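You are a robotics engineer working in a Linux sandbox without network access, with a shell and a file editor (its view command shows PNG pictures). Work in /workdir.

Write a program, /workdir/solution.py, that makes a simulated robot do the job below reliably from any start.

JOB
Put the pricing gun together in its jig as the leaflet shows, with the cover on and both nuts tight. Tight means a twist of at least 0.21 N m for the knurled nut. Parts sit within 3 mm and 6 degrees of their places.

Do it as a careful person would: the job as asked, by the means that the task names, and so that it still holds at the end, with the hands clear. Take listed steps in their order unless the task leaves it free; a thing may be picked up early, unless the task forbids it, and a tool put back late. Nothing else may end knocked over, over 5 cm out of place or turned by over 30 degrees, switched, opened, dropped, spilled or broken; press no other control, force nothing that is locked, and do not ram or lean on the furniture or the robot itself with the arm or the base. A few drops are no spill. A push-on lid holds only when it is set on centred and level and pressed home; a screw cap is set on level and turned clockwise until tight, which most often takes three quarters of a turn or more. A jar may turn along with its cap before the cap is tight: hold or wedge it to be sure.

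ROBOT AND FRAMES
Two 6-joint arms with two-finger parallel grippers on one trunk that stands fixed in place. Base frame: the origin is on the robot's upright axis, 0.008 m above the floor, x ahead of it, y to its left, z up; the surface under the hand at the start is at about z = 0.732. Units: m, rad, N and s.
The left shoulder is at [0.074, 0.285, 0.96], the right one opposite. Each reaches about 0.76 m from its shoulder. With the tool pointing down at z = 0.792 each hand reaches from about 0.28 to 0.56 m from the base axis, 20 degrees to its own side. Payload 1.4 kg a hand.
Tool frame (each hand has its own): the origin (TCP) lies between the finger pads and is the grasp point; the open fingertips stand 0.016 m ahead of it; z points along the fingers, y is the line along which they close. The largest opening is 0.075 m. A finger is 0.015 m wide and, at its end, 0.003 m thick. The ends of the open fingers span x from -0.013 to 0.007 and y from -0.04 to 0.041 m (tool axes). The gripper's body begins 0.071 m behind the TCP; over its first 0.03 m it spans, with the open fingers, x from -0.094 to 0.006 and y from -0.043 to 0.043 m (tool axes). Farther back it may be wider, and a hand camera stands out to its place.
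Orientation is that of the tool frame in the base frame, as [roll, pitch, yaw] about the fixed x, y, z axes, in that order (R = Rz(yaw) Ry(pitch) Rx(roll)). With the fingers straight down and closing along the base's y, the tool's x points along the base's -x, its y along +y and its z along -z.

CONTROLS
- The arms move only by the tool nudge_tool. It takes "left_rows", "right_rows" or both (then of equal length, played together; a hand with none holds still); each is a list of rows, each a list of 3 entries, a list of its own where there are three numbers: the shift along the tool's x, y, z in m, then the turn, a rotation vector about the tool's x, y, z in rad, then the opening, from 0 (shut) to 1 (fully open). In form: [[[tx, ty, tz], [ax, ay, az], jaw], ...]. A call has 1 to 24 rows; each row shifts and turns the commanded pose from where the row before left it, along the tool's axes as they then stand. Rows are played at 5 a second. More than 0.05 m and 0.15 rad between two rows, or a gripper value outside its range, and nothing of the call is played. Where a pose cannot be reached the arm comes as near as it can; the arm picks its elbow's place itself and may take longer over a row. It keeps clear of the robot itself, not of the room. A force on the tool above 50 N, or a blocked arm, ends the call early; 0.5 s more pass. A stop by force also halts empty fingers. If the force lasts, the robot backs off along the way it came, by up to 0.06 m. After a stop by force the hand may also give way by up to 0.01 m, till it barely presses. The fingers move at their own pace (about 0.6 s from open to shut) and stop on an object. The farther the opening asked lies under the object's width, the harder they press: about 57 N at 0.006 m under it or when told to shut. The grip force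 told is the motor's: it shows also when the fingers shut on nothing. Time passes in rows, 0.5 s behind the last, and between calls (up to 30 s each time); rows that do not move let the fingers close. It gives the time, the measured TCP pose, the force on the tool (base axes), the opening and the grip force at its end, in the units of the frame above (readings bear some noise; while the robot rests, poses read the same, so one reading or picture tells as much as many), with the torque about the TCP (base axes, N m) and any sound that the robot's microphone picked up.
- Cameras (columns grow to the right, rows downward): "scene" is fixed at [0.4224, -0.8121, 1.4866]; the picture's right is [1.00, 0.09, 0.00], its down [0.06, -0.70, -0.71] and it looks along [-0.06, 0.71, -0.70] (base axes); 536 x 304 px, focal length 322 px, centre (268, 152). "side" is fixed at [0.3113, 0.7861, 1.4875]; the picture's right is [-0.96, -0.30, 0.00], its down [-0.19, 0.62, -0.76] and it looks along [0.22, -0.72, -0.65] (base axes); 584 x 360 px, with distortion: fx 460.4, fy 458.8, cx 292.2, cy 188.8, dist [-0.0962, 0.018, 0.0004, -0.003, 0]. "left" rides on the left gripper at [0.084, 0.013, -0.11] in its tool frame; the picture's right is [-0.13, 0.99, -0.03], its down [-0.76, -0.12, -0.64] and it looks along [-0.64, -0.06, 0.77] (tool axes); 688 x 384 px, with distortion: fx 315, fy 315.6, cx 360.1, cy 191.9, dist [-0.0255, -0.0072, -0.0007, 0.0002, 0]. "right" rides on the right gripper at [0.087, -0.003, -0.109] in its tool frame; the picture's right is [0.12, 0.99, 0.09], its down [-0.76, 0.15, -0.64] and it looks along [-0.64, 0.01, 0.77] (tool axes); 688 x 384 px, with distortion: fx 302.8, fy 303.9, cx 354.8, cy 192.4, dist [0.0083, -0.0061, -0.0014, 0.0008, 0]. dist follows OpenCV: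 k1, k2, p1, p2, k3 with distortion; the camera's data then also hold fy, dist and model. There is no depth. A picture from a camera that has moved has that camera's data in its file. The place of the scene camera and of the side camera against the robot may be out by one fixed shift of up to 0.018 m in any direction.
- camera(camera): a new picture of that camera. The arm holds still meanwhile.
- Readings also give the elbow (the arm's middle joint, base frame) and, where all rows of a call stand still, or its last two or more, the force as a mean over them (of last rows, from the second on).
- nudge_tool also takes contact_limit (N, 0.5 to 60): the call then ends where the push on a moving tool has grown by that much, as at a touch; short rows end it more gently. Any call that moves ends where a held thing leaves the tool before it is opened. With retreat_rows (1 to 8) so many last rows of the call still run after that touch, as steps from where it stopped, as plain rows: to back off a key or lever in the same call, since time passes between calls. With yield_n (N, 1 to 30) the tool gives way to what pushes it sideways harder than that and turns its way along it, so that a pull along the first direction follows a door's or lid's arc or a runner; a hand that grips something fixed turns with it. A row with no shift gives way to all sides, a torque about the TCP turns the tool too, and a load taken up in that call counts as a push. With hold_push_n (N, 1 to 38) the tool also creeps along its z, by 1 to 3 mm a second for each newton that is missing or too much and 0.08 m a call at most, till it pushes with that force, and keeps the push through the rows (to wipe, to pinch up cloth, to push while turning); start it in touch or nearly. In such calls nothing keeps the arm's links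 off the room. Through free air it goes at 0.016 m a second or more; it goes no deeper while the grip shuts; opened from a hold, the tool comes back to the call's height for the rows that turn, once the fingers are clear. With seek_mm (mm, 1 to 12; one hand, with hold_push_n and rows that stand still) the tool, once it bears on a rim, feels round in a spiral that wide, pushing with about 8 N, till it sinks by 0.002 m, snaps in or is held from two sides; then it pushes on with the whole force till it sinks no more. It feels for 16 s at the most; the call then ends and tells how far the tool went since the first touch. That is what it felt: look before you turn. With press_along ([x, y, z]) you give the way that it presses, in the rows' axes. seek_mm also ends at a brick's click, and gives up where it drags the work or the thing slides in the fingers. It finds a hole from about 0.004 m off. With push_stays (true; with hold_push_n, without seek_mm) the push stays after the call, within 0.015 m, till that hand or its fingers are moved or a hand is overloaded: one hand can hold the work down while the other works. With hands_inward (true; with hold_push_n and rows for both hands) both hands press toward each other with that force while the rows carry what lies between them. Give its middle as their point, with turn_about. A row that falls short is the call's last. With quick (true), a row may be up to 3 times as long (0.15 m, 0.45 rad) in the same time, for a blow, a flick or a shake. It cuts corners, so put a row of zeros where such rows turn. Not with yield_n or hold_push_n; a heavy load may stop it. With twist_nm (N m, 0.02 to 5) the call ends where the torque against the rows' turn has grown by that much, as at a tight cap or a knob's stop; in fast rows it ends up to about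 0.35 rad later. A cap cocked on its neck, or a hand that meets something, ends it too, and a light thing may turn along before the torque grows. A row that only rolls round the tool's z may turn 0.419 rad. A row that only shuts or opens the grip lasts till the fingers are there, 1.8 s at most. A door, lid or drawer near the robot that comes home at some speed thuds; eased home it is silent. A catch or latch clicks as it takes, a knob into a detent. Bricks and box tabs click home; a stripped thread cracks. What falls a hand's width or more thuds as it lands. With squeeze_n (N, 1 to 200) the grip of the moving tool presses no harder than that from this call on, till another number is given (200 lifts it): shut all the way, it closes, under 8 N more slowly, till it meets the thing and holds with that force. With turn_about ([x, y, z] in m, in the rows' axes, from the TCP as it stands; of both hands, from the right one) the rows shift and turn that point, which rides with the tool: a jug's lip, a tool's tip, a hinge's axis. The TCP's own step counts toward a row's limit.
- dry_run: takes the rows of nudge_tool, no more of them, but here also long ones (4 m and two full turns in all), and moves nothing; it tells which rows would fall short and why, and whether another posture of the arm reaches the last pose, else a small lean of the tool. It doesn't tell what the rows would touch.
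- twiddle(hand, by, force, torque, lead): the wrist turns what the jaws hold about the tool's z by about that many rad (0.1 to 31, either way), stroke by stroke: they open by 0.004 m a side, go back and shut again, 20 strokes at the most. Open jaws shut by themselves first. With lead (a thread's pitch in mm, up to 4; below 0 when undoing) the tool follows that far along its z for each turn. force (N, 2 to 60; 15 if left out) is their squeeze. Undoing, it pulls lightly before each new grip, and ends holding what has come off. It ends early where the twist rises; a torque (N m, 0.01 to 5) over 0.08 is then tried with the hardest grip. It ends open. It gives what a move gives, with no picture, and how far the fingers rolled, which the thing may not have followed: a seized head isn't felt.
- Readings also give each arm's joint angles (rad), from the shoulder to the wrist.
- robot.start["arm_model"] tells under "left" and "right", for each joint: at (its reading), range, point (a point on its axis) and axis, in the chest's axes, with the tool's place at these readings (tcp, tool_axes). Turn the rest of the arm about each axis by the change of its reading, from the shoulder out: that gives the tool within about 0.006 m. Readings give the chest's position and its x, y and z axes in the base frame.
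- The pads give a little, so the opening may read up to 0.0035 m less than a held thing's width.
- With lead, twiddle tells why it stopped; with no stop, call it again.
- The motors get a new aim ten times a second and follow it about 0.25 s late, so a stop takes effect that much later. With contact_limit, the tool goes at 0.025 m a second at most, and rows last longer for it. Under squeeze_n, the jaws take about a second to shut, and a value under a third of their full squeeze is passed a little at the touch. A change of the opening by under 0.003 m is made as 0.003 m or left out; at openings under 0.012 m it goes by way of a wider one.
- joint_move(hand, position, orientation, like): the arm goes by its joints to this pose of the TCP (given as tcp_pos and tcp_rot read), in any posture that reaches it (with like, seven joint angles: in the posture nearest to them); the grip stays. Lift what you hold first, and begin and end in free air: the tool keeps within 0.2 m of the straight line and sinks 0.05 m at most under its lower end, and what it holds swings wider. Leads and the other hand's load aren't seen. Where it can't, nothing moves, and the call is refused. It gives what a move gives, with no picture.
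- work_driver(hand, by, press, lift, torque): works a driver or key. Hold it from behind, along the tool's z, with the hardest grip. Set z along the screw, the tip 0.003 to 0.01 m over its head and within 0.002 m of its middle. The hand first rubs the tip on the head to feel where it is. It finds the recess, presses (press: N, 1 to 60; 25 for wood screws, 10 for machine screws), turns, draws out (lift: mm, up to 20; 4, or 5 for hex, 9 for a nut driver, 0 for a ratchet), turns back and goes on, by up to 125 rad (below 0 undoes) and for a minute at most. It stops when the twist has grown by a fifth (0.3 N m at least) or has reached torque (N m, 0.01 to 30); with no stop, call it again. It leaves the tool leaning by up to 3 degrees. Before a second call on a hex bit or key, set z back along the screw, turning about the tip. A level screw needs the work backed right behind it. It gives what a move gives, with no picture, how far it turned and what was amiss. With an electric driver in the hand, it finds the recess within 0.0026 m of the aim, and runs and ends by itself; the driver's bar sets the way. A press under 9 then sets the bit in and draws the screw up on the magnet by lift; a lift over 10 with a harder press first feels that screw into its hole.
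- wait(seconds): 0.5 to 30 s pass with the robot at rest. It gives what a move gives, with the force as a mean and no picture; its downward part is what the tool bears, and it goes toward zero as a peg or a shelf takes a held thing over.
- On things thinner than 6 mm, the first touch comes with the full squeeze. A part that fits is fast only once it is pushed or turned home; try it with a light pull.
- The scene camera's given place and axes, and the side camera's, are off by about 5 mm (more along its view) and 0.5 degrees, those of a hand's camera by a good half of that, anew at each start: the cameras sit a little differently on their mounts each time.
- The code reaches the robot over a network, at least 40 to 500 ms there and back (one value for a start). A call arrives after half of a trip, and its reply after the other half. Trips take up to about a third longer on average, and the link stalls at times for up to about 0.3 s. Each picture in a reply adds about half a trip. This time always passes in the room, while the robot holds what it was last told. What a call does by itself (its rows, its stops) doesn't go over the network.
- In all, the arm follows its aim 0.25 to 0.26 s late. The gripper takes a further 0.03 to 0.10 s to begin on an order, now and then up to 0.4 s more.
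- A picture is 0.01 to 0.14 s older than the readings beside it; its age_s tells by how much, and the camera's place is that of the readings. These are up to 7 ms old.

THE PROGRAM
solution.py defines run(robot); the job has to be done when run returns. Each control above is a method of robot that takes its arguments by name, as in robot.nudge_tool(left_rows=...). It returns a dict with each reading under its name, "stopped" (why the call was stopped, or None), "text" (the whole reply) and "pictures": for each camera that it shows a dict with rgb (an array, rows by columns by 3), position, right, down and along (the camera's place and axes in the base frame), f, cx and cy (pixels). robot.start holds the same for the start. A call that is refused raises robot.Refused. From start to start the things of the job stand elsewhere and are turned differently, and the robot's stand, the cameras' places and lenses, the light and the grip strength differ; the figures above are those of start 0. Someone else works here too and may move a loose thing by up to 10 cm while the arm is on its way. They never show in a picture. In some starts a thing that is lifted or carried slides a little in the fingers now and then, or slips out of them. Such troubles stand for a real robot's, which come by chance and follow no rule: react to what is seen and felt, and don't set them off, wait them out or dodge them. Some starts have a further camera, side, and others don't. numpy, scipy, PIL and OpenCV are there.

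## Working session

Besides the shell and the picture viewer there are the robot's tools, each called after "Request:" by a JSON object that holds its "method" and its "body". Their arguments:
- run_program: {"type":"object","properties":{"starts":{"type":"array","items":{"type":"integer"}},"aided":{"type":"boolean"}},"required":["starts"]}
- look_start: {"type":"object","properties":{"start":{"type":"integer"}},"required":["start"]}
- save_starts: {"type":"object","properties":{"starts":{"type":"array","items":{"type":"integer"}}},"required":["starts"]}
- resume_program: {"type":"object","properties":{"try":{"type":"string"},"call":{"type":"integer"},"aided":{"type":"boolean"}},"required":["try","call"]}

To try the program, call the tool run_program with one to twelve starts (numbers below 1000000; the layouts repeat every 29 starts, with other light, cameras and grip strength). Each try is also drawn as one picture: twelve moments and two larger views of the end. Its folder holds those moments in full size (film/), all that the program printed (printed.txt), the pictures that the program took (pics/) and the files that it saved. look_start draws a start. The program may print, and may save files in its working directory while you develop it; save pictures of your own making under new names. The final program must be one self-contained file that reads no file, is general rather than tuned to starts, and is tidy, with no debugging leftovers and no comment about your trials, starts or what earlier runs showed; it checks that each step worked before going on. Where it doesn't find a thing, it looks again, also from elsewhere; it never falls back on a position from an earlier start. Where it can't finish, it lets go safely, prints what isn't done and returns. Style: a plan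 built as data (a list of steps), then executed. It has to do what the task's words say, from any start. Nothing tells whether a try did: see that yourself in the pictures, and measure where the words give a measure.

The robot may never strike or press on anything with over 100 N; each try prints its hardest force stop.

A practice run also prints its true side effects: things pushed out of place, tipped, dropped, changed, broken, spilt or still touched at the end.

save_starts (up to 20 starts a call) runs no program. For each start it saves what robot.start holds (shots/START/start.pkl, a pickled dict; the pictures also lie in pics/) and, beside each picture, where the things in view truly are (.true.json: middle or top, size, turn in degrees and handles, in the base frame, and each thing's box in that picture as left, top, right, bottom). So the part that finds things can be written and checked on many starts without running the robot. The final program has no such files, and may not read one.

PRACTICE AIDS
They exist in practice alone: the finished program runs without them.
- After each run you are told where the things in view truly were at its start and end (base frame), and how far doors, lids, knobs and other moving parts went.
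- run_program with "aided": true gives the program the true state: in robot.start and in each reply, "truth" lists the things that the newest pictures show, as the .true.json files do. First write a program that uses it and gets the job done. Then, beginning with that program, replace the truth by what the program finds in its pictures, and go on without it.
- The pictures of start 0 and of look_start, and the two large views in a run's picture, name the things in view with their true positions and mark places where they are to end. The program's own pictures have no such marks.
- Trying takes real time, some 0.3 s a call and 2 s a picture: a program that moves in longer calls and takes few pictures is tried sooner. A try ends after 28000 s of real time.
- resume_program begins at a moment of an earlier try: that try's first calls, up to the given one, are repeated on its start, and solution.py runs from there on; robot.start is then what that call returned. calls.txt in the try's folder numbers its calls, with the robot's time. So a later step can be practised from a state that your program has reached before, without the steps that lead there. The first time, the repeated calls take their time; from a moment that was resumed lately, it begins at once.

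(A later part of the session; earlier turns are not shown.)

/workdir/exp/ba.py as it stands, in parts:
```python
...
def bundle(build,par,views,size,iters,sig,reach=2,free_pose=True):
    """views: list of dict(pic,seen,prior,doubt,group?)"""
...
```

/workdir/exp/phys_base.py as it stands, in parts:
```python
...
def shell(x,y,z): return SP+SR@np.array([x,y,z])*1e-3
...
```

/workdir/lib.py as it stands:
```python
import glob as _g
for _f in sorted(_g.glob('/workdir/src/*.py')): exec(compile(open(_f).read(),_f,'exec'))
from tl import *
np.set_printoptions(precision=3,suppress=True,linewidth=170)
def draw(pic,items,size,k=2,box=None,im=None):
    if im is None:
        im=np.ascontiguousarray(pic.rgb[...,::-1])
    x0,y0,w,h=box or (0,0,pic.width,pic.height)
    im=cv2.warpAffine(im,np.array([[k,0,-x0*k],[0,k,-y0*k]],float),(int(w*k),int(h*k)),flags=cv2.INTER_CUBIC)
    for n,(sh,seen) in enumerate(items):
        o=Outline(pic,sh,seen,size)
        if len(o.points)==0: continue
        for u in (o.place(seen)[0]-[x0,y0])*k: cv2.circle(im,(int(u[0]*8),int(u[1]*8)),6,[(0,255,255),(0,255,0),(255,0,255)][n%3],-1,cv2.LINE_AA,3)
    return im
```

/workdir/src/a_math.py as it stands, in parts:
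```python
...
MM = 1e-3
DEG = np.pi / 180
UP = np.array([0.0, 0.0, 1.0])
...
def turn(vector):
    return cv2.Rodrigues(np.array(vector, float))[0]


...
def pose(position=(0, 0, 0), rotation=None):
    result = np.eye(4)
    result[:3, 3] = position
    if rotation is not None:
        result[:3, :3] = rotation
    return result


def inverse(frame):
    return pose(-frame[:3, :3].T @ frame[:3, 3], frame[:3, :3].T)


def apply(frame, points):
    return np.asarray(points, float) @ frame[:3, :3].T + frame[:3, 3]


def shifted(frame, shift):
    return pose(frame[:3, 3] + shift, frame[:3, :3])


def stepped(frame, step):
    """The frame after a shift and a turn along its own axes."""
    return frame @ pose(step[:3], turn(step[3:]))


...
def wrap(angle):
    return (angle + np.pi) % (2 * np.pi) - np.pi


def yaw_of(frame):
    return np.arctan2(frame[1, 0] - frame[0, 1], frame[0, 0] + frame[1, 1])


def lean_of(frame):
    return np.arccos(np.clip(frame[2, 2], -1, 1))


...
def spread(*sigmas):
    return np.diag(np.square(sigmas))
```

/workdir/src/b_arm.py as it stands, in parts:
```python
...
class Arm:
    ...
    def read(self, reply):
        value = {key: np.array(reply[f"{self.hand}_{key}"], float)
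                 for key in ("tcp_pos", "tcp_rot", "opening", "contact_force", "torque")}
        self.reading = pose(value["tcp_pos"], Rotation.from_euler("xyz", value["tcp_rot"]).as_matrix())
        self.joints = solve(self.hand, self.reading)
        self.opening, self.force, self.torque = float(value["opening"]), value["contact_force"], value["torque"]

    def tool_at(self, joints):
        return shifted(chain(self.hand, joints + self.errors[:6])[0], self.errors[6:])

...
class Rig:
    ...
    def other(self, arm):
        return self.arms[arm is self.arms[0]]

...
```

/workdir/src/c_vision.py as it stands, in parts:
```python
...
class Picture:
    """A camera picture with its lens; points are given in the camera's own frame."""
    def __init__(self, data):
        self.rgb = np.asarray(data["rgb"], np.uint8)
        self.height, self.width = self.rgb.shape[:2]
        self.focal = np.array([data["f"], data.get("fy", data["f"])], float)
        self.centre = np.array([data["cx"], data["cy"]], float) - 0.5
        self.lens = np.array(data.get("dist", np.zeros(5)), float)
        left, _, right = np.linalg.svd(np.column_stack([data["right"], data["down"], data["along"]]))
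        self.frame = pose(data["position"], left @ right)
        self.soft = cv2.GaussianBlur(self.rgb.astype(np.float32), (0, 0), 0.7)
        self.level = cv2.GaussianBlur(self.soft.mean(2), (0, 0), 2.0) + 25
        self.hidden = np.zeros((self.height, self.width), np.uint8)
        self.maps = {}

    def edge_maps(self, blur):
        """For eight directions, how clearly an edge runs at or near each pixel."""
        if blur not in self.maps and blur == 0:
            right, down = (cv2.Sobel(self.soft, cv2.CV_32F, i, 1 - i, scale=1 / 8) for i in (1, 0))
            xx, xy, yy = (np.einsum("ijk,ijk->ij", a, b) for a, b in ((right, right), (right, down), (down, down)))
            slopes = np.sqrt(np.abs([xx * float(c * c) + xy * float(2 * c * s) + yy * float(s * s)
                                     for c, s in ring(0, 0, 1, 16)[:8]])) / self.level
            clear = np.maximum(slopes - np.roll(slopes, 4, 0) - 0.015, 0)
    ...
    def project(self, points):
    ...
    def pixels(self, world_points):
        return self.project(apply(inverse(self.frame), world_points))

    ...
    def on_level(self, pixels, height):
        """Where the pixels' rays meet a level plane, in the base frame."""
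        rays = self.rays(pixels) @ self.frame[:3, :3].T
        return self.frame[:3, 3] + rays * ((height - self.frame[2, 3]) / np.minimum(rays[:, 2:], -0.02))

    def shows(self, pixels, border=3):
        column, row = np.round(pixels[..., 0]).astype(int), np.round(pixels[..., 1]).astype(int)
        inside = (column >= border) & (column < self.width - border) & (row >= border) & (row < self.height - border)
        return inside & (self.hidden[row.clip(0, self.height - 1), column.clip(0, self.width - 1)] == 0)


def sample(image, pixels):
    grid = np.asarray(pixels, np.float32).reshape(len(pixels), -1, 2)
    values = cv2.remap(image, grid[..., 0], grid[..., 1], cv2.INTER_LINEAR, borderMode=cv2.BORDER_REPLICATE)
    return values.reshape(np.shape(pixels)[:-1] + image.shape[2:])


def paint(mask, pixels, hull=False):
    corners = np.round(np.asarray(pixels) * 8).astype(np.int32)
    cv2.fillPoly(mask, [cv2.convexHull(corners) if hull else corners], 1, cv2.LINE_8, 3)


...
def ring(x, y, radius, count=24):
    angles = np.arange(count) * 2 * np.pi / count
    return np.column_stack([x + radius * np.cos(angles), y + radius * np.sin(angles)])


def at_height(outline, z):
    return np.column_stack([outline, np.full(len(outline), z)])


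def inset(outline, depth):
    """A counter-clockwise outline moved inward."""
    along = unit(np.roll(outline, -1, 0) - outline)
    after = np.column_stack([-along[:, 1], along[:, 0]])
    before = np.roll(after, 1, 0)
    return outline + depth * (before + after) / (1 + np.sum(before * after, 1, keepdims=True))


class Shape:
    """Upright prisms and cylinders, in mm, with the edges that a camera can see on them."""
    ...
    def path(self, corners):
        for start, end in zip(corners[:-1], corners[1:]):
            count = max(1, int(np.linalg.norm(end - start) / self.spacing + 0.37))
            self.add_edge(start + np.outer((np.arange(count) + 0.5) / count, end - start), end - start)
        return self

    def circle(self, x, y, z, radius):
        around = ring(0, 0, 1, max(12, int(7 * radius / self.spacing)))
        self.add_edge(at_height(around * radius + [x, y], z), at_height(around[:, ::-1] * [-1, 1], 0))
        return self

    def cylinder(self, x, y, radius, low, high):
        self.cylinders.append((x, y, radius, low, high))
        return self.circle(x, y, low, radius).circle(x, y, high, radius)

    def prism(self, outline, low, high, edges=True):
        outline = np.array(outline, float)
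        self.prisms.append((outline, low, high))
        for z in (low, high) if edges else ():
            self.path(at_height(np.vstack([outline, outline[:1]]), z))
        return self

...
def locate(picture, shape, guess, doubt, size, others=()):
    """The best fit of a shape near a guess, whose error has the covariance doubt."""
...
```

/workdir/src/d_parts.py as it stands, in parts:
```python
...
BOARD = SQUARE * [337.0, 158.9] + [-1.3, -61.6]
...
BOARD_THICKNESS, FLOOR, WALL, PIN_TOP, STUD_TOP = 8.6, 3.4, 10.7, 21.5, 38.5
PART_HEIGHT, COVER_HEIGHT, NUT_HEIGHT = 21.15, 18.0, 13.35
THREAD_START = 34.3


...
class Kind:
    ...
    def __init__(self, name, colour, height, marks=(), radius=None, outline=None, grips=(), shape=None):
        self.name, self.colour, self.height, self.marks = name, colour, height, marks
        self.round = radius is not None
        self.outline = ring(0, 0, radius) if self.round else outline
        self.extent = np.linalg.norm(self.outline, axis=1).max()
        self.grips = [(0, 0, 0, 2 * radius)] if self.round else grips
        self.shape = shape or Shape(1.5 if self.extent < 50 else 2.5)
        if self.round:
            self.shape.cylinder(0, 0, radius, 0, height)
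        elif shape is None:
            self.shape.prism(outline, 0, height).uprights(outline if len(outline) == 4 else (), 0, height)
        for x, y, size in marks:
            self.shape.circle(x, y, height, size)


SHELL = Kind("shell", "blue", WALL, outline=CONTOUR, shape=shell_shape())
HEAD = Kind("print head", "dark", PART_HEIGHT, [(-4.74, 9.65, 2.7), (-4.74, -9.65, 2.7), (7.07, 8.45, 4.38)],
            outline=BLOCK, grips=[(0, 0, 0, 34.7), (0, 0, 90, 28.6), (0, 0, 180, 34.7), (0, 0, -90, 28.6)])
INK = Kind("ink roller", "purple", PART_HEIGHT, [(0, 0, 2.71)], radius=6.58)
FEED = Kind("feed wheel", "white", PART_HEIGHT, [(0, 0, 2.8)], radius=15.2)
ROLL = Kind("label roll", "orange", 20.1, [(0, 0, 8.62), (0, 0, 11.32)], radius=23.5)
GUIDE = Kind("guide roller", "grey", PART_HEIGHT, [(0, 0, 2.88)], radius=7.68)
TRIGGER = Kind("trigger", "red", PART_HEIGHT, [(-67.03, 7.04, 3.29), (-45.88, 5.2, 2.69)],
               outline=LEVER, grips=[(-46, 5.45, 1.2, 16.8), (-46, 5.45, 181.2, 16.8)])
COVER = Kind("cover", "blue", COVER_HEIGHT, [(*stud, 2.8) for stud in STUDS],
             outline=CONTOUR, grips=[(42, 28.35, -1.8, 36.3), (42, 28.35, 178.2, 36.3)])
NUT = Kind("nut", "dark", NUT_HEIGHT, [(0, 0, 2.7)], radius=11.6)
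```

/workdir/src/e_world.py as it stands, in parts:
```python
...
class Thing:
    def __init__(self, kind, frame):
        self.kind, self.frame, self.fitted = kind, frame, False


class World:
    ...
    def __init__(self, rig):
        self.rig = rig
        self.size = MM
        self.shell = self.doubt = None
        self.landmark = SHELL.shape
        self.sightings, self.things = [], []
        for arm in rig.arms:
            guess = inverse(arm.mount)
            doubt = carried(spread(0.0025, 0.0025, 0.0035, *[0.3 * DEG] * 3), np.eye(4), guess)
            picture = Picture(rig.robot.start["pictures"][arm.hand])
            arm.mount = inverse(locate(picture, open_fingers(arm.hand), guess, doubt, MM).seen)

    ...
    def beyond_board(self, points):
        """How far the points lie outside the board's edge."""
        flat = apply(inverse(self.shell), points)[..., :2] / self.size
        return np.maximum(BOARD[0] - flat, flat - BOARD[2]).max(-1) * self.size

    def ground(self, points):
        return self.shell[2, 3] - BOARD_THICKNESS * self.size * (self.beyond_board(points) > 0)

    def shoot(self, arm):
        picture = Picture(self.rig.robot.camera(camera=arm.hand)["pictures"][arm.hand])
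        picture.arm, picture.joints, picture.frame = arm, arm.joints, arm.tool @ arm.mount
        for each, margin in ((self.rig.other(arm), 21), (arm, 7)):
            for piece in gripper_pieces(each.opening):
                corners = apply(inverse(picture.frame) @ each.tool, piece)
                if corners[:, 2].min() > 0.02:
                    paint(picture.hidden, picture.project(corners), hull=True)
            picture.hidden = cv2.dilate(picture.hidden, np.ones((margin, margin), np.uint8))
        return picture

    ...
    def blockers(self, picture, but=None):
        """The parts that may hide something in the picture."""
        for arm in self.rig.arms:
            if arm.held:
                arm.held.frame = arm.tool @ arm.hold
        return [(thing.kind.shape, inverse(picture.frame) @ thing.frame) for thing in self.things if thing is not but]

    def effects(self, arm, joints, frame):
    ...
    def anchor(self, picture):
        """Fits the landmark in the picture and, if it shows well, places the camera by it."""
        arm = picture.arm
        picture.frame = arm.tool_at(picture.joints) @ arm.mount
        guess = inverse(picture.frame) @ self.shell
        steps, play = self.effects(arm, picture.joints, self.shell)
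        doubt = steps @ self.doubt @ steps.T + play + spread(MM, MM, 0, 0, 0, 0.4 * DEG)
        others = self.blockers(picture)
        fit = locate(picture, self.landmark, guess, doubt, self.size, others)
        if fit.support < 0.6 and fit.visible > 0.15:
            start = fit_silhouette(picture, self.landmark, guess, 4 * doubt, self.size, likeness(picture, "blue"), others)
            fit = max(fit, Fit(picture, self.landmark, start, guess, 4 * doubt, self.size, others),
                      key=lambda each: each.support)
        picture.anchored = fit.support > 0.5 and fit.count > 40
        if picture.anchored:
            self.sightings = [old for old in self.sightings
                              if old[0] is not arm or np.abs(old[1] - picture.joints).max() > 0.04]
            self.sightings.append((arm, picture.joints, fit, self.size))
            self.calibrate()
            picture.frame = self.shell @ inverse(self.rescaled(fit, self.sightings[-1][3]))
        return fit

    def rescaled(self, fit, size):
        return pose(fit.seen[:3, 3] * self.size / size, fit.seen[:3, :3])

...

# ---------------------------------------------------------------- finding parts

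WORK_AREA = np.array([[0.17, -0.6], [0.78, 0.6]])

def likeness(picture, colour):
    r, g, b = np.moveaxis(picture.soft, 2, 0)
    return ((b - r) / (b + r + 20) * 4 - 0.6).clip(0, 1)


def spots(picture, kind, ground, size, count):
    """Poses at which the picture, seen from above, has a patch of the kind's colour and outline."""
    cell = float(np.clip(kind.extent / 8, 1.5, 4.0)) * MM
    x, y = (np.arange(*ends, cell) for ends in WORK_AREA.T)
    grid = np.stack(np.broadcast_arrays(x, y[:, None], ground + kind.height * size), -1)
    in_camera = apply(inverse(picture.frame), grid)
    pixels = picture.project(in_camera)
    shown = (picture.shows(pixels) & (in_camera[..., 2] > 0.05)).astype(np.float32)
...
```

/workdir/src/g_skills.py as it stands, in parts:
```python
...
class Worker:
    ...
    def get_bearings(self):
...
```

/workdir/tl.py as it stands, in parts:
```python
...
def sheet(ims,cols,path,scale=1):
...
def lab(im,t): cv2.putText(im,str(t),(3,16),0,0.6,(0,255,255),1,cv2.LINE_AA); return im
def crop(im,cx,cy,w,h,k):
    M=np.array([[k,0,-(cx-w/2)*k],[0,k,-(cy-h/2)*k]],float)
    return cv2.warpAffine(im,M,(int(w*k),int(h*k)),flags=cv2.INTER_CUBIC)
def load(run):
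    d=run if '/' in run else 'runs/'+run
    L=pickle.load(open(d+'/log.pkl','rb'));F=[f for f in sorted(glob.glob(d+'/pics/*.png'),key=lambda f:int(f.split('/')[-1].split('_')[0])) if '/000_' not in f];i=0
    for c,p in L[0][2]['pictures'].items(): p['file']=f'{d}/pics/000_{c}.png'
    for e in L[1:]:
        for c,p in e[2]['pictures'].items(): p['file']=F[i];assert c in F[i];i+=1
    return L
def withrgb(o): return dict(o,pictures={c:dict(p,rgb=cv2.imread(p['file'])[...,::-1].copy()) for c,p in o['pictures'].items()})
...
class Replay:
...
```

View /workdir/v/a.png

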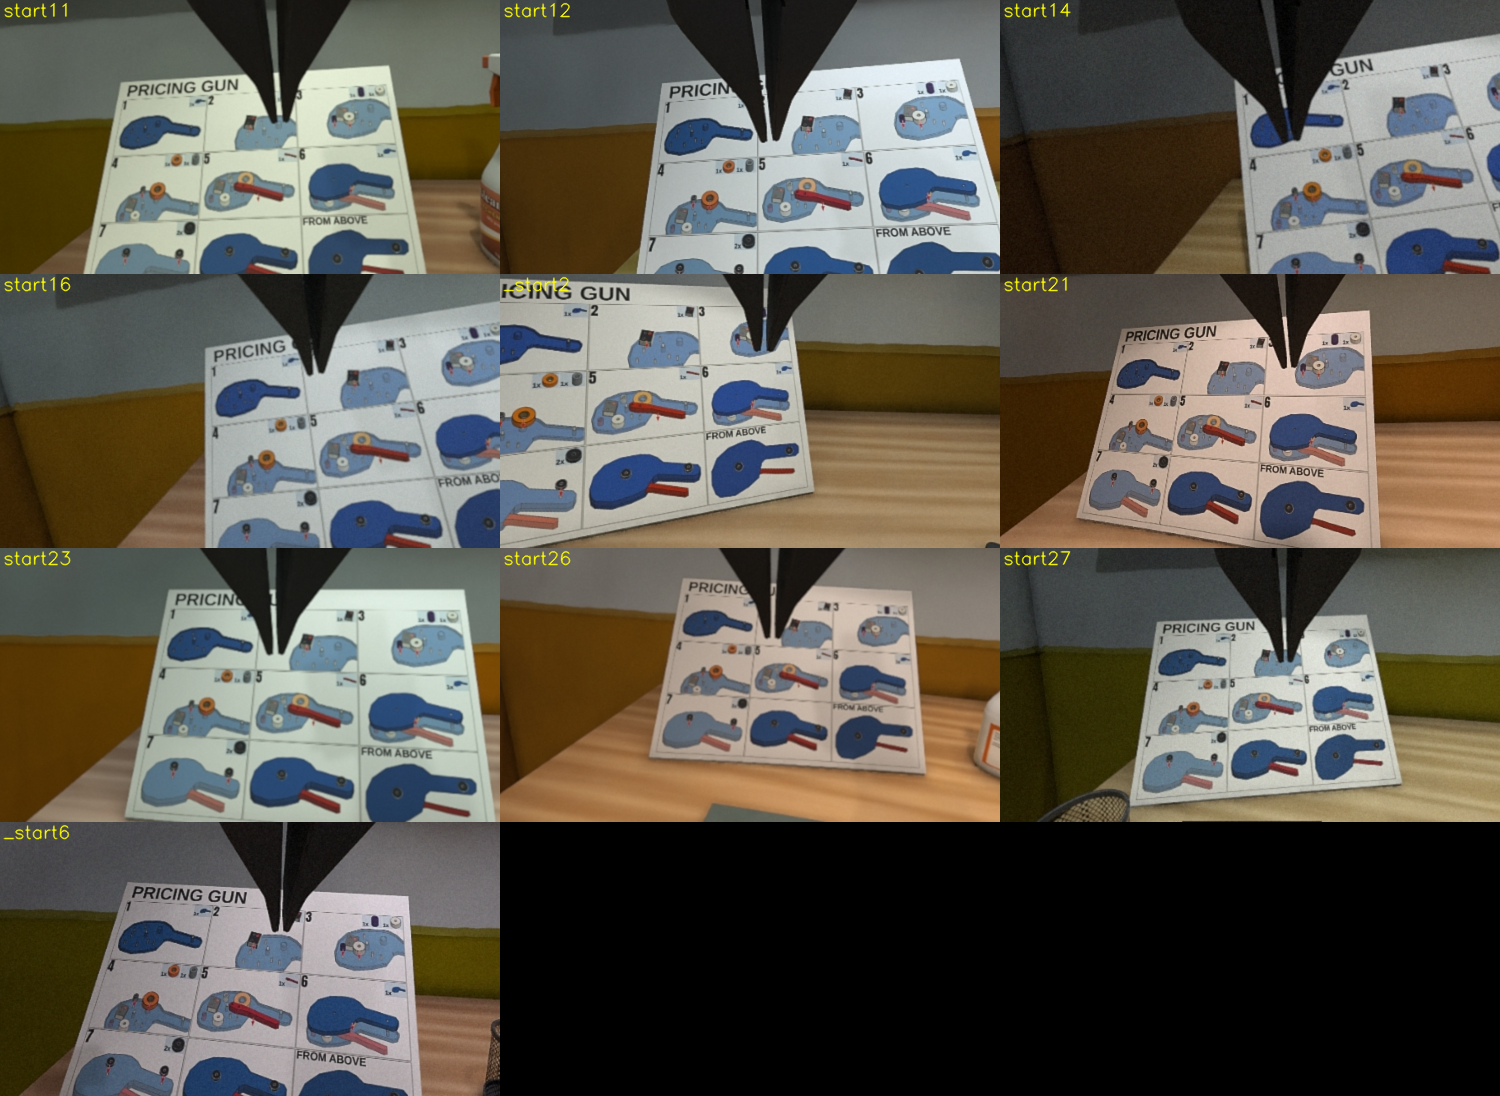

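```bash
cd /workdir && export OMP_NUM_THREADS=1 OPENBLAS_NUM_THREADS=1 && cat >> lib.py <<'EOF'
KINDS={'print head':HEAD,'ink roller':INK,'feed wheel':FEED,'price label roll':ROLL,'guide roller':GUIDE,'trigger lever':TRIGGER,'pricing gun cover':COVER,'knurled nut':NUT}
def true_things(W,T):
    sh=[t for t in T if t['name']=='pricing gun shell'][0]
    S=pose([*sh['centre'][:2],sh['foot_top_z'][0]],turn(UP*sh['yaw']*DEG));C=W.shell@inverse(S)
    return [(KINDS[t['name']],C@pose(np.array(t['centre'])-UP*KINDS[t['name']].height*W.size/2,turn(UP*t['yaw']*DEG)),t) for t in T if t['name'] in KINDS]
def all_truth(L):
    out={}
    for e in L:
        for t in e[2].get('truth') or []: out[(t['name'],tuple(np.round(t.get('centre',[0]),2)) if 'nut' in t['name'] else 0)]=t
    return list(out.values())
def note(*a): print(*a)
EOF
cat > exp/col.py <<'EOF'
import sys; sys.path.insert(0,'.')
from lib import *
D=[];crops={}
for d in sorted(glob.glob('runs/011_*')):
    r=Replay(d);w=Worker(r);P=w.get_bearings();W=w.world;T=all_truth(r.L)
    print(d,W.size*255.1,[t['size'][0] for t in T if t['name']=='pricing gun shell'])
    G=np.array([(x,y,0) for x in np.linspace(-330,330,40) for y in np.linspace(-215,90,20)])*W.size
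    G2=np.array([(x,y,-8.6) for x in np.linspace(-400,400,40) for y in np.linspace(-215,150,20) if abs(x)>350 or y>110])*W.size
    for p in P[:8]:
        u=p.pixels(apply(W.shell,G));ref=np.median(sample(p.soft,u[p.shows(u)]),0)
        u=p.pixels(apply(W.shell,G2));D.append(('table',np.median(sample(p.soft,u[p.shows(u)]),0),ref,1));D.append(('board',ref,ref,1))
        for k,F,t in true_things(W,T):
            g=inverse(p.frame)@F
            if np.linalg.norm(g[:3,3])>0.45: continue
            f=locate(p,k.shape,g,spread(.004,.004,.002,.01,.01,.03),W.size)
            if f.visible<0.9: continue
            u=p.project(apply(f.seen,at_height(inset(k.outline,2.0 if k.extent<10 else 4),k.height)*W.size))
            D.append((k.name,np.median(sample(p.soft,u),0),ref,f.support))
            if k.extent<25: crops.setdefault(k.name,[]).append(crop(p.rgb[...,::-1].copy(),*u.mean(0),50,50,2))
        p.maps={}
pickle.dump(D,open('v/col.pkl','wb'))
for n in sorted({d[0] for d in D}):
    C=np.array([d[1] for d in D if d[0]==n]);R=np.array([d[2] for d in D if d[0]==n]);l=np.log((C+8)/(R+8))
    f=np.column_stack([l.mean(1),l[:,0]-l[:,1],l[:,2]-l[:,1],[d[3] for d in D if d[0]==n]])
    print('%-13s'%n,len(C),np.median(C,0).round(),*[np.percentile(f[:,i],[0,10,50,90,100]).round(2) for i in range(4)])
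sheet([c for n in ('guide roller','nut','ink roller','print head') for c in (crops[n]*2)[:64:2]],16,'v/a.png')
EOF
python3 exp/col.py
```

```text
runs/011_start11 0.26387401199744975 [0.263]
runs/011_start12 0.2576238342045415 [0.256]
runs/011_start14 0.2563019965943259 [0.255]
runs/011_start16 0.2532455832306431 [0.252]
runs/011_start2 0.24797522814467865 [0.247]
runs/011_start21 0.25400118456322374 [0.253]
runs/011_start23 0.2568259642200396 [0.254]
runs/011_start26 0.2518742154096951 [0.253]
runs/011_start27 0.24715865074405005 [0.247]
runs/011_start6 0.25533273034191784 [0.254]
board         80 [81. 96. 92.] [0. 0. 0. 0. 0.] [0. 0. 0. 0. 0.] [0. 0. 0. 0. 0.] [1. 1. 1. 1. 1.]
cover         18 [ 58.  93. 135.] [-0.23 -0.07  0.02  0.14  0.16] [-0.52 -0.39 -0.23 -0.14 -0.1 ] [0.3  0.32 0.42 0.53 0.62] [0.87 0.9  0.95 0.98 0.99]
feed wheel    22 [183. 190. 176.] [0.23 0.41 0.64 0.85 0.88] [0.07 0.1  0.13 0.15 0.23] [-0.14 -0.1  -0.01  0.02  0.04] [0.42 0.55 0.87 0.94 0.99]
guide roller  22 [151. 154. 150.] [0.1  0.29 0.5  0.58 0.68] [0.03 0.06 0.09 0.13 0.14] [-0.04 -0.02  0.03  0.05  0.07] [0.76 0.77 0.93 0.97 1.  ]
ink roller    22 [ 78.  57. 101.] [-0.49 -0.38 -0.13 -0.02  0.06] [0.26 0.38 0.42 0.51 0.56] [0.39 0.42 0.51 0.62 0.63] [0.8  0.94 0.98 0.99 1.  ]
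label roll    19 [205. 118.  41.] [-0.35 -0.25  0.12  0.32  0.37] [0.42 0.56 0.61 0.74 0.79] [-1.84 -1.47 -0.88 -0.48 -0.41] [0.32 0.36 0.8  0.94 0.97]
nut           43 [52. 53. 54.] [-0.88 -0.74 -0.41 -0.21 -0.08] [0.03 0.07 0.11 0.15 0.23] [-0.15 -0.05  0.03  0.07  0.1 ] [0.46 0.67 0.75 0.84 0.89]
print head    20 [53. 50. 49.] [-0.68 -0.66 -0.44 -0.32 -0.19] [0.08 0.12 0.16 0.25 0.51] [-0.08 -0.05  0.    0.06  0.08] [0.38 0.49 0.87 0.95 0.99]
table         80 [166. 140.  96.] [0.05 0.12 0.36 0.48 0.6 ] [0.21 0.26 0.32 0.41 0.5 ] [-0.65 -0.49 -0.29 -0.18 -0.11] [1. 1. 1. 1. 1.]
trigger       13 [173.  52.  38.] [-0.4  -0.35 -0.2   0.03  0.12] [0.87 0.87 1.2  1.37 1.61] [-0.66 -0.61 -0.24  0.24  0.26] [0.83 0.93 0.99 1.   1.  ]
```

View /workdir/v/a.png

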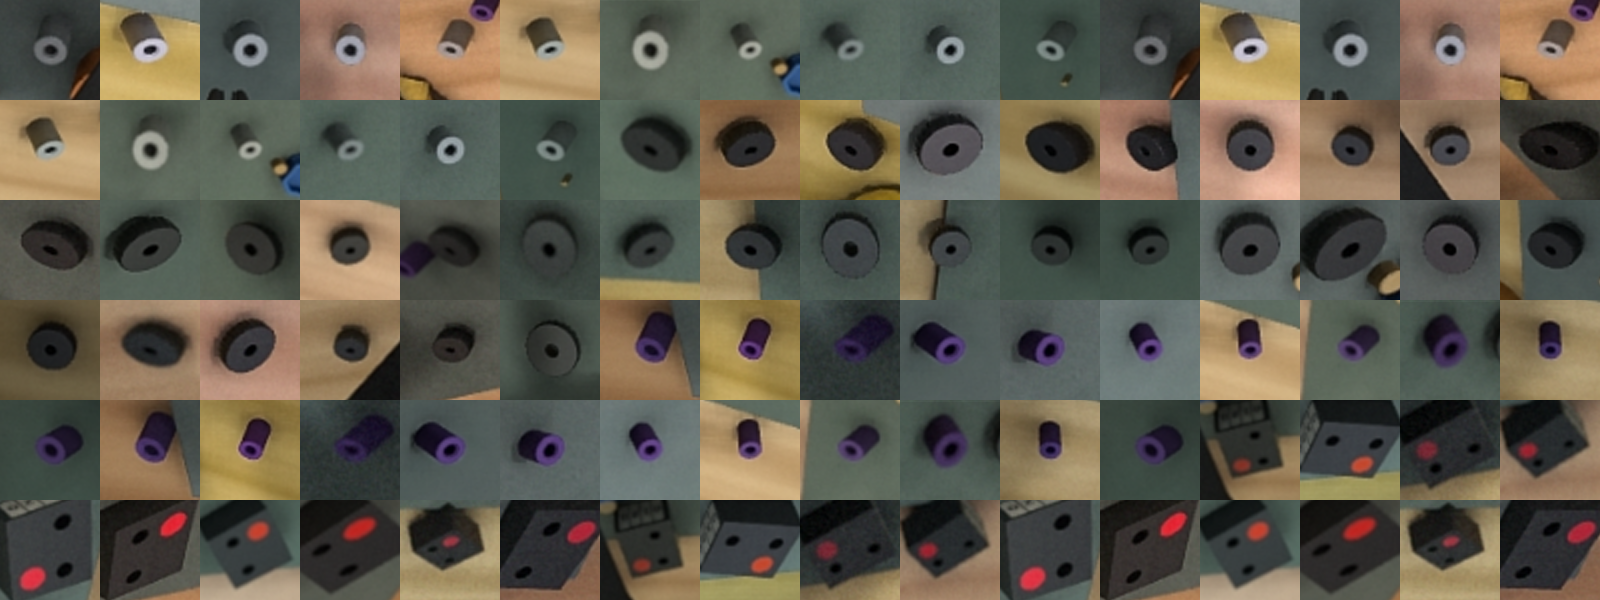

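```bash
cd /workdir && export OMP_NUM_THREADS=1 OPENBLAS_NUM_THREADS=1 && python3 - <<'EOF'
s=open('src/e_world.py').read()
s=s[:s.index("\n# ---------------------------------------------------------------- finding parts")]
s=s.replace('''        picture.frame = arm.tool_at(picture.joints) @ arm.mount
        guess =''','''        picture.frame = arm.tool_at(picture.joints) @ arm.mount
        self.balance(picture)
        guess =''')
s=s.replace('''    def rescaled(self''','''    def balance(self, picture):
        """Takes the board's colour in the picture as the measure for all other colours."""
        grid = np.stack(np.meshgrid(*np.linspace(BOARD[0], BOARD[2], 50).T), -1).reshape(-1, 2)
        pixels = picture.pixels(apply(self.shell, at_height(grid, 0) * self.size))
        pixels = pixels[picture.shows(pixels)]
        colours = sample(picture.soft, pixels) if len(pixels) else np.zeros((0, 3))
        colours = colours[colours.max(1) < 1.1 * colours[:, 1] + 4]
        if len(colours) > 25:
            self.board_colours[picture.arm] = np.median(colours, 0)
        picture.set_reference(self.board_colours.get(picture.arm, BOARD_COLOUR))

    def rescaled(self''').replace("self.sightings, self.things = [], []","self.sightings, self.things, self.board_colours = [], [], {}")
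s=s.replace('''arm.tool @ arm.mount
        for each''','''arm.tool @ arm.mount
        picture.set_reference(BOARD_COLOUR)
        for each''')
open('src/e_world.py','w').write(s.rstrip()+"\n")
s=open('src/c_vision.py').read()
s=s.replace('''        self.maps = {}

''','''        self.maps = {}
        self.tones = None

    def set_reference(self, colour):
        """Keeps lightness, redness and blueness as logarithms against a colour."""
        red, green, blue = np.moveaxis(np.log((self.soft + 8) / (np.float32(colour) + 8)), 2, 0)
        self.tones = (red + green + blue) / 3, red - green, blue - green

''',1)
s=s.replace('''def sample(image''','''def likeness(picture, colour):
    """How much each pixel looks like the named colour, from 0 to 1."""
    light, red, blue = picture.tones
    if colour in ("pale", "dark"):
        plain = (2 - np.hypot(red - 0.11, blue - 0.02) / 0.11).clip(0, 1)
        return plain * (light * (2.5 if colour == "pale" else -1.6)).clip(0, 1)
    return {"blue": lambda: (blue - red - 0.15) * 4, "purple": lambda: (np.minimum(red, blue) - 0.1) * 5,
            "red": lambda: (red + np.minimum(0.45 * blue, -blue) - 0.35) * 4,
            "orange": lambda: (np.minimum(red, -1.5 * blue) - 0.25) * 2}[colour]().clip(0, 1)


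def sample(image''')
open('src/c_vision.py','w').write(s)
s=open('src/d_parts.py').read().replace('"white"','"pale"').replace('"grey"','"pale"').replace("THREAD_START = 34.3","THREAD_START = 34.3\nBOARD_COLOUR = (81, 96, 92)")
open('src/d_parts.py','w').write(s)
EOF
cat > src/e_x_find.py <<'EOF'


# ---------------------------------------------------------------- finding parts

WORK_AREA = np.array([[0.17, -0.6], [0.8, 0.6]])
RECOGNISED = 0.5


def spots(picture, kind, ground, size, count):
    """Poses at which the picture, seen from above, has a patch of the kind's colour and outline."""
    cell = float(np.clip(kind.extent / 8, 1.5, 4.0)) * MM
    x, y = (np.arange(*ends, cell) for ends in WORK_AREA.T)
    grid = np.stack(np.broadcast_arrays(x, y[:, None], ground + kind.height * size), -1)
    in_camera = apply(inverse(picture.frame), grid)
    pixels = picture.project(in_camera)
    steep = np.linalg.norm(in_camera, axis=2) < 2.8 * (picture.frame[2, 3] - ground)
    shown = (picture.shows(pixels) & (in_camera[..., 2] > 0.05) & steep).astype(np.float32)
    patches, reds = (sample(likeness(picture, colour), pixels) * shown for colour in (kind.colour, "red"))
    half = int(1.1 * kind.extent * size / cell) + 5

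    def stencil(outline):
        mask = np.zeros((2 * half + 1,) * 2, np.float32)
        paint(mask, outline @ turn(UP * yaw)[:2, :2].T * size / cell + half)
        return mask

    def mean(image, mask):
        return cv2.filter2D(image, -1, mask / mask.sum(), borderType=cv2.BORDER_CONSTANT)

    best, best_yaw = np.zeros(shown.shape, np.float32), np.zeros(shown.shape)
    for yaw in np.arange(0, 360, 360 if kind.round else 10) * DEG:
        inner = stencil(kind.outline)
        outer = cv2.dilate(inner, np.ones((9, 9))) - cv2.dilate(inner, np.ones((3, 3)))
        match = mean(patches, inner) - mean(patches + 0.4 * (1 - shown), outer)
        if kind is HEAD:
            match = 0.5 * match + mean(reds, stencil(ring(*kind.marks[2]))) * mean(patches, inner)
        best_yaw[match > best] = yaw
        best = np.maximum(best, match)
    found = []
    while len(found) < count and best.max() > 0.04:
        peak = np.unravel_index(best.argmax(), best.shape)
        found.append((float(best[peak]), pose([*grid[peak][:2], ground], turn(UP * best_yaw[peak]))))
        cv2.circle(best, (int(peak[1]), int(peak[0])), int(min(1.5 * kind.extent, 70) * size / cell), 0, -1)
    return found


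def rested(world, picture, kind, frame):
    """The pose moved along the line of sight till the part touches the board or the table."""
    sight = frame[:3, 3] - picture.frame[:3, 3]
    hull = apply(frame, kind.hull * world.size)
    shifts = np.arange(-0.03, 0.03, 0.0002)[:, None] * sight / -sight[2]
    gaps = ((hull + shifts[:, None])[..., 2] - world.ground(hull + shifts[:, None])).min(1)
    return shifted(frame, shifts[np.argmax(gaps <= 0)])


def inspect(world, picture, thing, rough):
    """Fits a loose part near a rough pose, lying flat or else propped up; gives a score and the pose."""
    kind, size = thing.kind, world.size
    others, to_camera = world.blockers(picture, but=thing), inverse(picture.frame)
    top = apply(rough, UP * kind.height * size)

    def fitted(frame, *sigmas):
        fit = locate(picture, kind.shape, to_camera @ frame, spread(*sigmas), size, others)
        face = picture.project(apply(fit.seen, at_height(inset(kind.outline, 2.2), kind.height) * size))
        face = face[picture.shows(face)]
        colour = sample(likeness(picture, kind.colour), face).mean() if len(face) else 0
        enough = max(fit.visible / 0.7, fit.count / 100)
        return fit.support * min(enough, 1) * min(0.6 + 2 * colour, 1), picture.frame @ fit.seen

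    fits, spin = [(0, rough)], 1e-3 if kind.round else 0.1
    for drop in (0, BOARD_THICKNESS * size):
        level = world.shell[2, 3] - drop
        frame = pose([*picture.on_level(picture.pixels(top), level + kind.height * size)[0, :2], level],
                     turn(UP * yaw_of(rough)))
        beyond = world.beyond_board(apply(frame, kind.hull * size))
        if beyond.min() > -6 * MM if drop else beyond.mean() < 6 * MM:
            for half_turn in (0, np.pi)[:1 + (kind is TRIGGER)]:
                fits.append(fitted(stepped(frame, [0, 0, 0, 0, 0, half_turn]), 3 * MM, 3 * MM, 0.7 * MM, 0.006, 0.006, spin))
    score, frame = max(fits, key=lambda each: each[0])
    if score < 0.9:
        steepest = min(0.5, 9 / kind.extent)
        for lean in np.vstack([ring(0, 0, steepest * 0.5, 4), ring(0, 0, steepest, 7)]):
            axes = turn([*lean, 0]) @ turn(UP * yaw_of(frame))
            guess = rested(world, picture, kind, pose(top - axes[:, 2] * kind.height * size, axes))
            more, propped = fitted(guess, 3 * MM, 3 * MM, 2 * MM, steepest / 4, steepest / 4, spin)
            fits.append((more - 0.07, rested(world, picture, kind, propped)))
    return max(fits, key=lambda each: each[0])


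def covers(world, kind, frame, point):
    x, y, _ = apply(inverse(frame), point) / world.size
    return cv2.pointPolygonTest(kind.outline.astype(np.float32), (x, y), True) > -3


def find(world, pictures, thing):
    """Looks for a loose part in the pictures, and notes its pose if it is there."""
    kind = thing.kind
    taken = [(other.kind, other.frame) for other in world.things if other is not thing and other.frame is not None]
    taken.append((SHELL, world.shell))

    def free(frame):
        return not any(covers(world, *other, frame[:3, 3]) for other in taken)

    found = [(*spot, picture) for picture in pictures for spot in spots(picture, kind, world.shell[2, 3], world.size, 5)]
    found = sorted((spot for spot in found if free(spot[1])), key=lambda spot: -spot[0])
    best = (0, None)
    for match, rough, picture in found[:3 + len(pictures)]:
        score, frame = inspect(world, picture, thing, rough)
        if free(frame) and score + 0.3 * min(match, 0.5) - 0.15 > best[0]:
            best = (score + 0.3 * min(match, 0.5) - 0.15, frame)
        if best[0] > 0.85:
            break
    thing.score = best[0]  # DEV
    thing.frame = best[1] if best[0] > RECOGNISED else None
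    return thing.frame is not None
EOF
python3 - <<'EOF'
s=open('src/d_parts.py').read()
s=s.replace('''        self.grips = [''','''        self.hull = Shape(3.0).prism(self.outline, 0, height).points
        self.grips = [''')
open('src/d_parts.py','w').write(s)
s=open('src/e_world.py').read()
s=s.replace('''        return [(thing.kind.shape, inverse(picture.frame) @ thing.frame) for thing in self.things if thing is not but]''','''        return [(thing.kind.shape, inverse(picture.frame) @ thing.frame)
                for thing in self.things if thing is not but and thing.frame is not None]''').replace("def __init__(self, kind, frame):\n        self.kind, self.frame, self.fitted = kind, frame, False","def __init__(self, kind):\n        self.kind, self.frame, self.fitted = kind, None, False")
open('src/e_world.py','w').write(s)
EOF
cat > exp/det.py <<'EOF'
import sys,time; sys.path.insert(0,'.')
from lib import *
for d in sys.argv[1:]:
    r=Replay(d);w=Worker(r);P=w.get_bearings()[:8];W=w.world;T=true_things(W,all_truth(r.L[:r.k]));t0=time.time();out=[]
    for k in (COVER,TRIGGER,ROLL,HEAD,FEED,INK,GUIDE,NUT,NUT):
        th=Thing(k);W.things.append(th)
        if not find(W,P,th): out.append('%s MISSING %.2f'%(k.name,th.score));continue
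        c=lambda F:apply(F,UP*k.height*W.size/2)
        e,F,t=min([(np.linalg.norm(c(F)-c(th.frame)),F,t) for kk,F,t in T if kk is k],key=lambda x:x[0])
        dy=0 if k.round else wrap(yaw_of(F)-yaw_of(th.frame))/DEG;dz=(c(th.frame)-c(F))[2]
        out.append('%s %.2f'%(k.name[:3],th.score)+(' [e%.0f dz%.0f y%.0f t%.0f/%d]'%(e*1e3,dz*1e3,dy,lean_of(th.frame)/DEG,t['tilt']) if e>.008 or abs(dz)>.003 or abs(dy)>4 or t['tilt']>3 or lean_of(th.frame)>3*DEG else ''))
    ex=[]
    for k in (COVER,TRIGGER,ROLL,HEAD,FEED,INK,GUIDE,NUT):
        th=Thing(k);find(W,P,th);ex.append(round(float(th.score),2))
    print(d[-7:],'; '.join(out),'| false',ex,'%.0fs'%(time.time()-t0),flush=True)
EOF
(python3 exp/det.py runs/011_start1* > v/o1.txt 2>&1 & python3 exp/det.py runs/011_start[26]* > v/o2.txt 2>&1; wait); cat v/o1.txt v/o2.txt
```

```text
start11 cov 0.94 [e18 dz-0 y2 t0/0]; tri 0.98 [e21 dz-0 y3 t1/0]; lab 0.78; pri 0.88; fee 0.94; ink 0.99; gui 0.79 [e586 dz-7 y0 t29/0]; nut 0.85; nut 0.85 | false [0.27, 0.3, 0.75, 0.45, 0.73, 0.71, 0.74, 0.73] 65s
start12 cov 0.95 [e5 dz4 y-0 t0/0]; tri 0.99; lab 0.87; pri 0.98; fee 0.86; ink 0.99; gui 0.97; nut 0.88; nut 0.81 [e7 dz6 y0 t55/0] | false [0.26, 0.33, 0.65, 0.5, 0.8, 0.72, 0.63, 0.69] 55s
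start14 cov 0.93; tri 0.97; lab 0.86; pri 0.88; fee 0.81 [e2 dz0 y0 t30/30]; ink 0.94; gui 0.93; nut 0.83 [e7 dz4 y0 t33/0]; nut 0.77 | false [0.3, 0.38, 0.58, 0.57, 0.76, 0.62, 0.7, 0.76] 61s
start16 cov 0.97; tri 0.99; lab 0.78 [e9 dz1 y0 t0/0]; pri 0.76 [e3 dz0 y0 t16/15]; fee 0.91 [e4 dz3 y0 t16/0]; ink 0.91 [e10 dz-1 y0 t0/0]; gui 0.92 [e11 dz-0 y0 t0/0]; nut 0.86; nut 0.81 [e8 dz6 y0 t29/20] | false [0.64, 0.35, 0.72, 0.54, 0.68, 0.78, 0.87, 0.62] 61s
_start2 cov 0.87 [e9 dz-3 y1 t0/0]; tri 0.93 [e13 dz-2 y1 t1/0]; lab 0.87; pri 0.92 [e3 dz0 y0 t4/0]; fee 0.91; ink 0.94; gui 0.67 [e473 dz2 y0 t27/0]; nut 0.92; nut 0.83 [e7 dz4 y0 t35/0] | false [0.5, 0.95, 0.71, 0.36, 0.72, 0.6, 0.65, 0.45] 55s
start21 cov 0.98; tri 0.98 [e9 dz-1 y1 t0/0]; lab 0.88 [e4 dz-1 y0 t13/13]; pri 0.87 [e10 dz0 y4 t0/0]; fee 0.86; ink 0.98; gui 0.94 [e10 dz-0 y0 t0/0]; nut 0.94; nut 0.67 [e720 dz-3 y0 t46/0] | false [0.41, 0.4, 0.31, 0.49, 0.79, 0.83, 0.73, 0.6] 53s
start23 cov 0.96; tri 0.95 [e9 dz1 y1 t0/0]; lab 0.78 [e6 dz0 y0 t17/18]; pri 0.69 [e41 dz9 y115 t33/0]; fee 0.90 [e10 dz-0 y0 t0/0]; ink 0.94; gui 0.89; nut 0.86 [e444 dz15 y0 t41/0]; nut 0.85 [e8 dz6 y0 t37/0] | false [0.31, 0.45, 0.67, 0.55, 0.67, 0.77, 0.71, 0.82] 62s
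start26 cov 0.88; tri 0.98; lab 0.71 [e523 dz18 y0 t32/0]; pri 0.90; fee 0.81 [e6 dz-0 y0 t24/26]; ink 0.99; gui 0.67 [e436 dz-6 y0 t28/0]; nut 0.84 [e5 dz5 y0 t36/0]; nut 0.77 | false [0.32, 0.31, 0.69, 0.46, 0.63, 0.55, 0.62, 0.59] 66s
start27 cov 0.89; tri 0.93 [e13 dz0 y0 t0/0]; lab 0.89; pri 0.62 [e16 dz5 y79 t35/13]; fee 0.91; ink 0.97; gui 0.92; nut 0.81 [e5 dz5 y0 t34/0]; nut 0.81 | false [0.31, 0.37, 0.61, 0.57, 0.63, 0.73, 0.75, 0.63] 61s
_start6 cov 0.89; tri 0.97 [e8 dz1 y1 t0/0]; lab 0.83 [e9 dz0 y0 t18/19]; pri 0.89 [e12 dz1 y1 t0/0]; fee 0.94 [e11 dz2 y0 t0/0]; ink 0.95; gui 0.96 [e9 dz1 y0 t0/0]; nut 0.83 [e8 dz6 y0 t39/0]; nut 0.76 [e472 dz-3 y0 t29/0] | false [0.31, 0.48, 0.54, 0.64, 0.68, 0.9, 0.74, 0.75] 61s
```

```bash
cd /workdir && export OMP_NUM_THREADS=1 OPENBLAS_NUM_THREADS=1 && python3 - <<'EOF'
from lib import *
C=[]
for d in sorted(glob.glob('runs/01[01]_*')):
    L=load(d)
    for e in L[1:]:
        for c,p in e[2]['pictures'].items():
            for t in e[2].get('truth') or []:
                if t['name']=='knurled nut' and 'box' in t:
                    v=np.array(t['centre'])-p['position'];a=np.degrees(np.arctan2(np.hypot(*v[:2]),-v[2]));b=t['box']
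                    if a>50 and 40<b[0]<600 and b[1]>5: C.append((np.linalg.norm(v),p['file'],b,a))
if not C:
  for d in sorted(glob.glob('runs/01[01]_*')):
    L=load(d);T=[t for t in all_truth(L) if t['name']=='knurled nut']
    for e in L[1:]:
        for c,p in withrgb(e[2])['pictures'].items():
            pic=Picture(p)
            for t in T:
                v=np.array(t['centre'])-p['position'];a=np.degrees(np.arctan2(np.hypot(*v[:2]),-v[2]));u=pic.pixels(t['centre'])
                if a>50 and 40<u[0]<650 and 20<u[1]<300 and (u[1]<150 or abs(u[0]-344)>140): C.append((np.linalg.norm(v),p['file'],[*u,*u],a))
C.sort()
sheet([lab(cv2.convertScaleAbs(crop(cv2.imread(f),(b[0]+b[2])/2,(b[1]+b[3])/2,85,85,3),alpha=1.8),'%d'%a) for _,f,b,a in C[:18]],6,'v/a.png')
EOF
```

```text
(no output)
```

View /workdir/v/a.png

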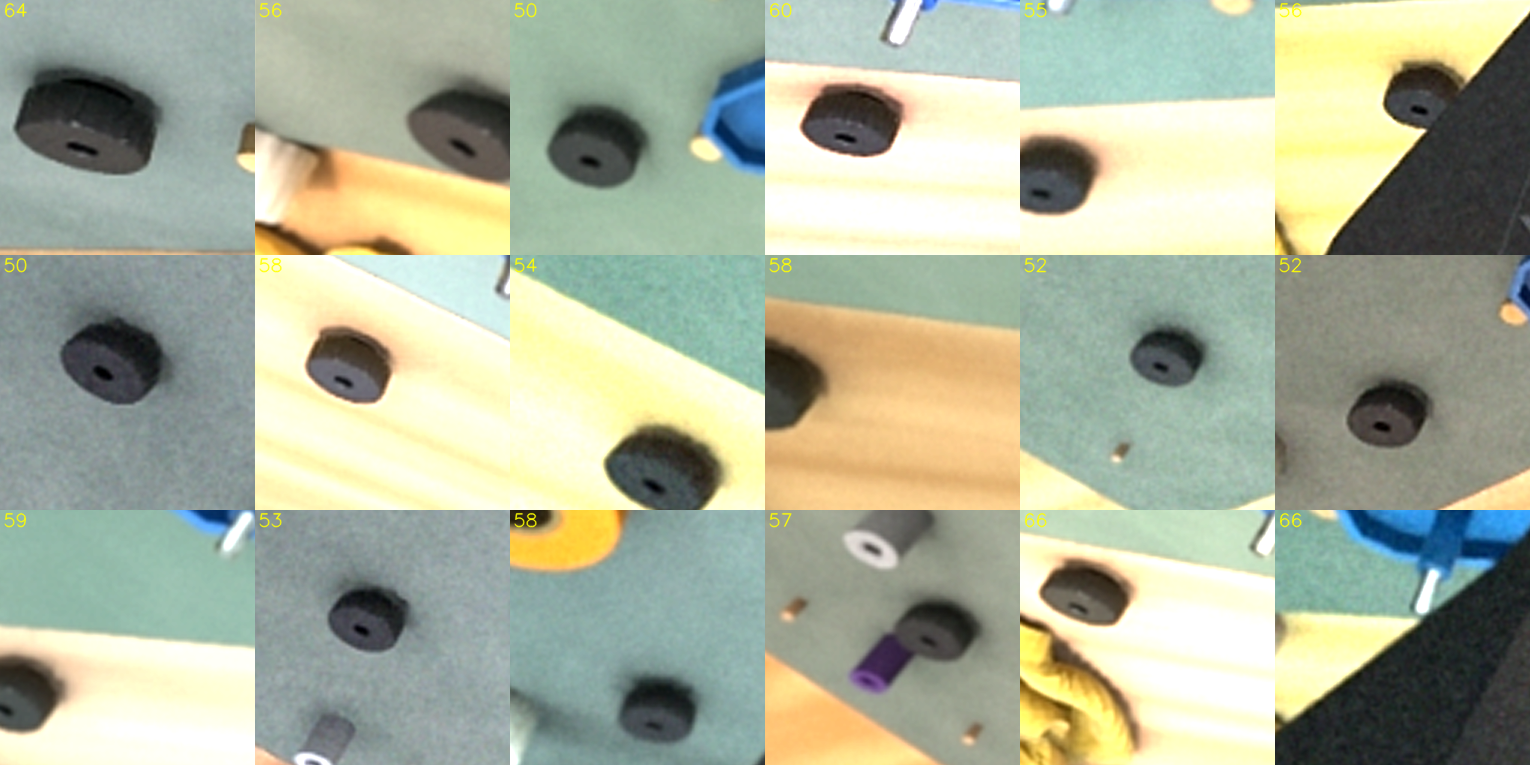

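```bash
cd /workdir && export OMP_NUM_THREADS=1 OPENBLAS_NUM_THREADS=1 && cat > exp/ba_nut.py <<'EOF'
from ba import *
B={'nut':(lambda p:Shape(1.5).cylinder(0,0,p[0],p[1],13.35).cylinder(0,0,p[2],0,p[1]).circle(0,0,13.35,p[3]),[11.8,4,9,2.7]),
 'label roll':(lambda p:Shape(1.5).cylinder(0,0,p[0],p[1],p[2]).circle(0,0,p[5],p[3]).circle(0,0,p[5],p[4]),[23.5,0,20.1,8.62,11.32,20.5]),
 'feed wheel':(lambda p:Shape(1.5).cylinder(0,0,p[0],p[1],p[2]).circle(0,0,p[2],p[3]),[15.2,0,21.15,2.8]),
 'ink roller':(lambda p:Shape(1.5).cylinder(0,0,p[0],p[1],p[2]).circle(0,0,p[2],p[3]),[6.58,0,21.15,2.8]),
 'guide roller':(lambda p:Shape(1.5).cylinder(0,0,p[0],p[1],p[2]).circle(0,0,p[2],p[3]),[7.68,0,21.15,2.8])}
V={n:[] for n in B}
for d in sorted(glob.glob('runs/011_*')):
    r=Replay(d);w=Worker(r);P=w.get_bearings();W=w.world
    for p in P:
        for k,F,t in true_things(W,all_truth(r.L)):
            g=inverse(p.frame)@F
            if k.name not in B or t['tilt']>2 or np.linalg.norm(g[:3,3])>0.36 or not p.anchored: continue
            dd=spread(.005,.005,.0008,.004,.004,.001)
            f=locate(p,B[k.name][0](B[k.name][1]),g,dd,W.size)
            if f.visible>0.95 and f.support>0.7: V[k.name].append(dict(pic=p,seen=pose(f.seen[:3,3]*MM/W.size,f.seen[:3,:3]),prior=pose(g[:3,3]*MM/W.size,g[:3,:3]),doubt=dd))
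        p.maps={};p.tones=None
for n,(b,par) in B.items():
    for reach in (2,1.5): par,sg=bundle(b,par,V[n],MM,3,1.0,reach=reach)
    print(n,len(V[n]),par.round(2),sg.round(2),np.mean([v['sup'] for v in V[n]]))
EOF
python3 exp/ba_nut.py
```

```text
nut 15 [11.7   4.37  8.64  2.65] [0.03 0.18 0.41 0.07] 0.854402504990401
label roll 4 [24.09 -0.04 20.17  8.78 11.4  20.44] [0.07 0.61 0.57 0.07 0.08 0.57] 0.8785460056810391
feed wheel 13 [15.18  1.58 22.85  2.85] [0.04 0.64 0.58 0.08] 0.8964414849823785
ink roller 12 [ 6.51  0.97 21.19  2.67] [0.03 0.67 0.61 0.07] 0.946486928104575
guide roller 17 [ 7.53  1.22 21.86  2.78] [0.03 0.61 0.55 0.06] 0.8747052236348066
```

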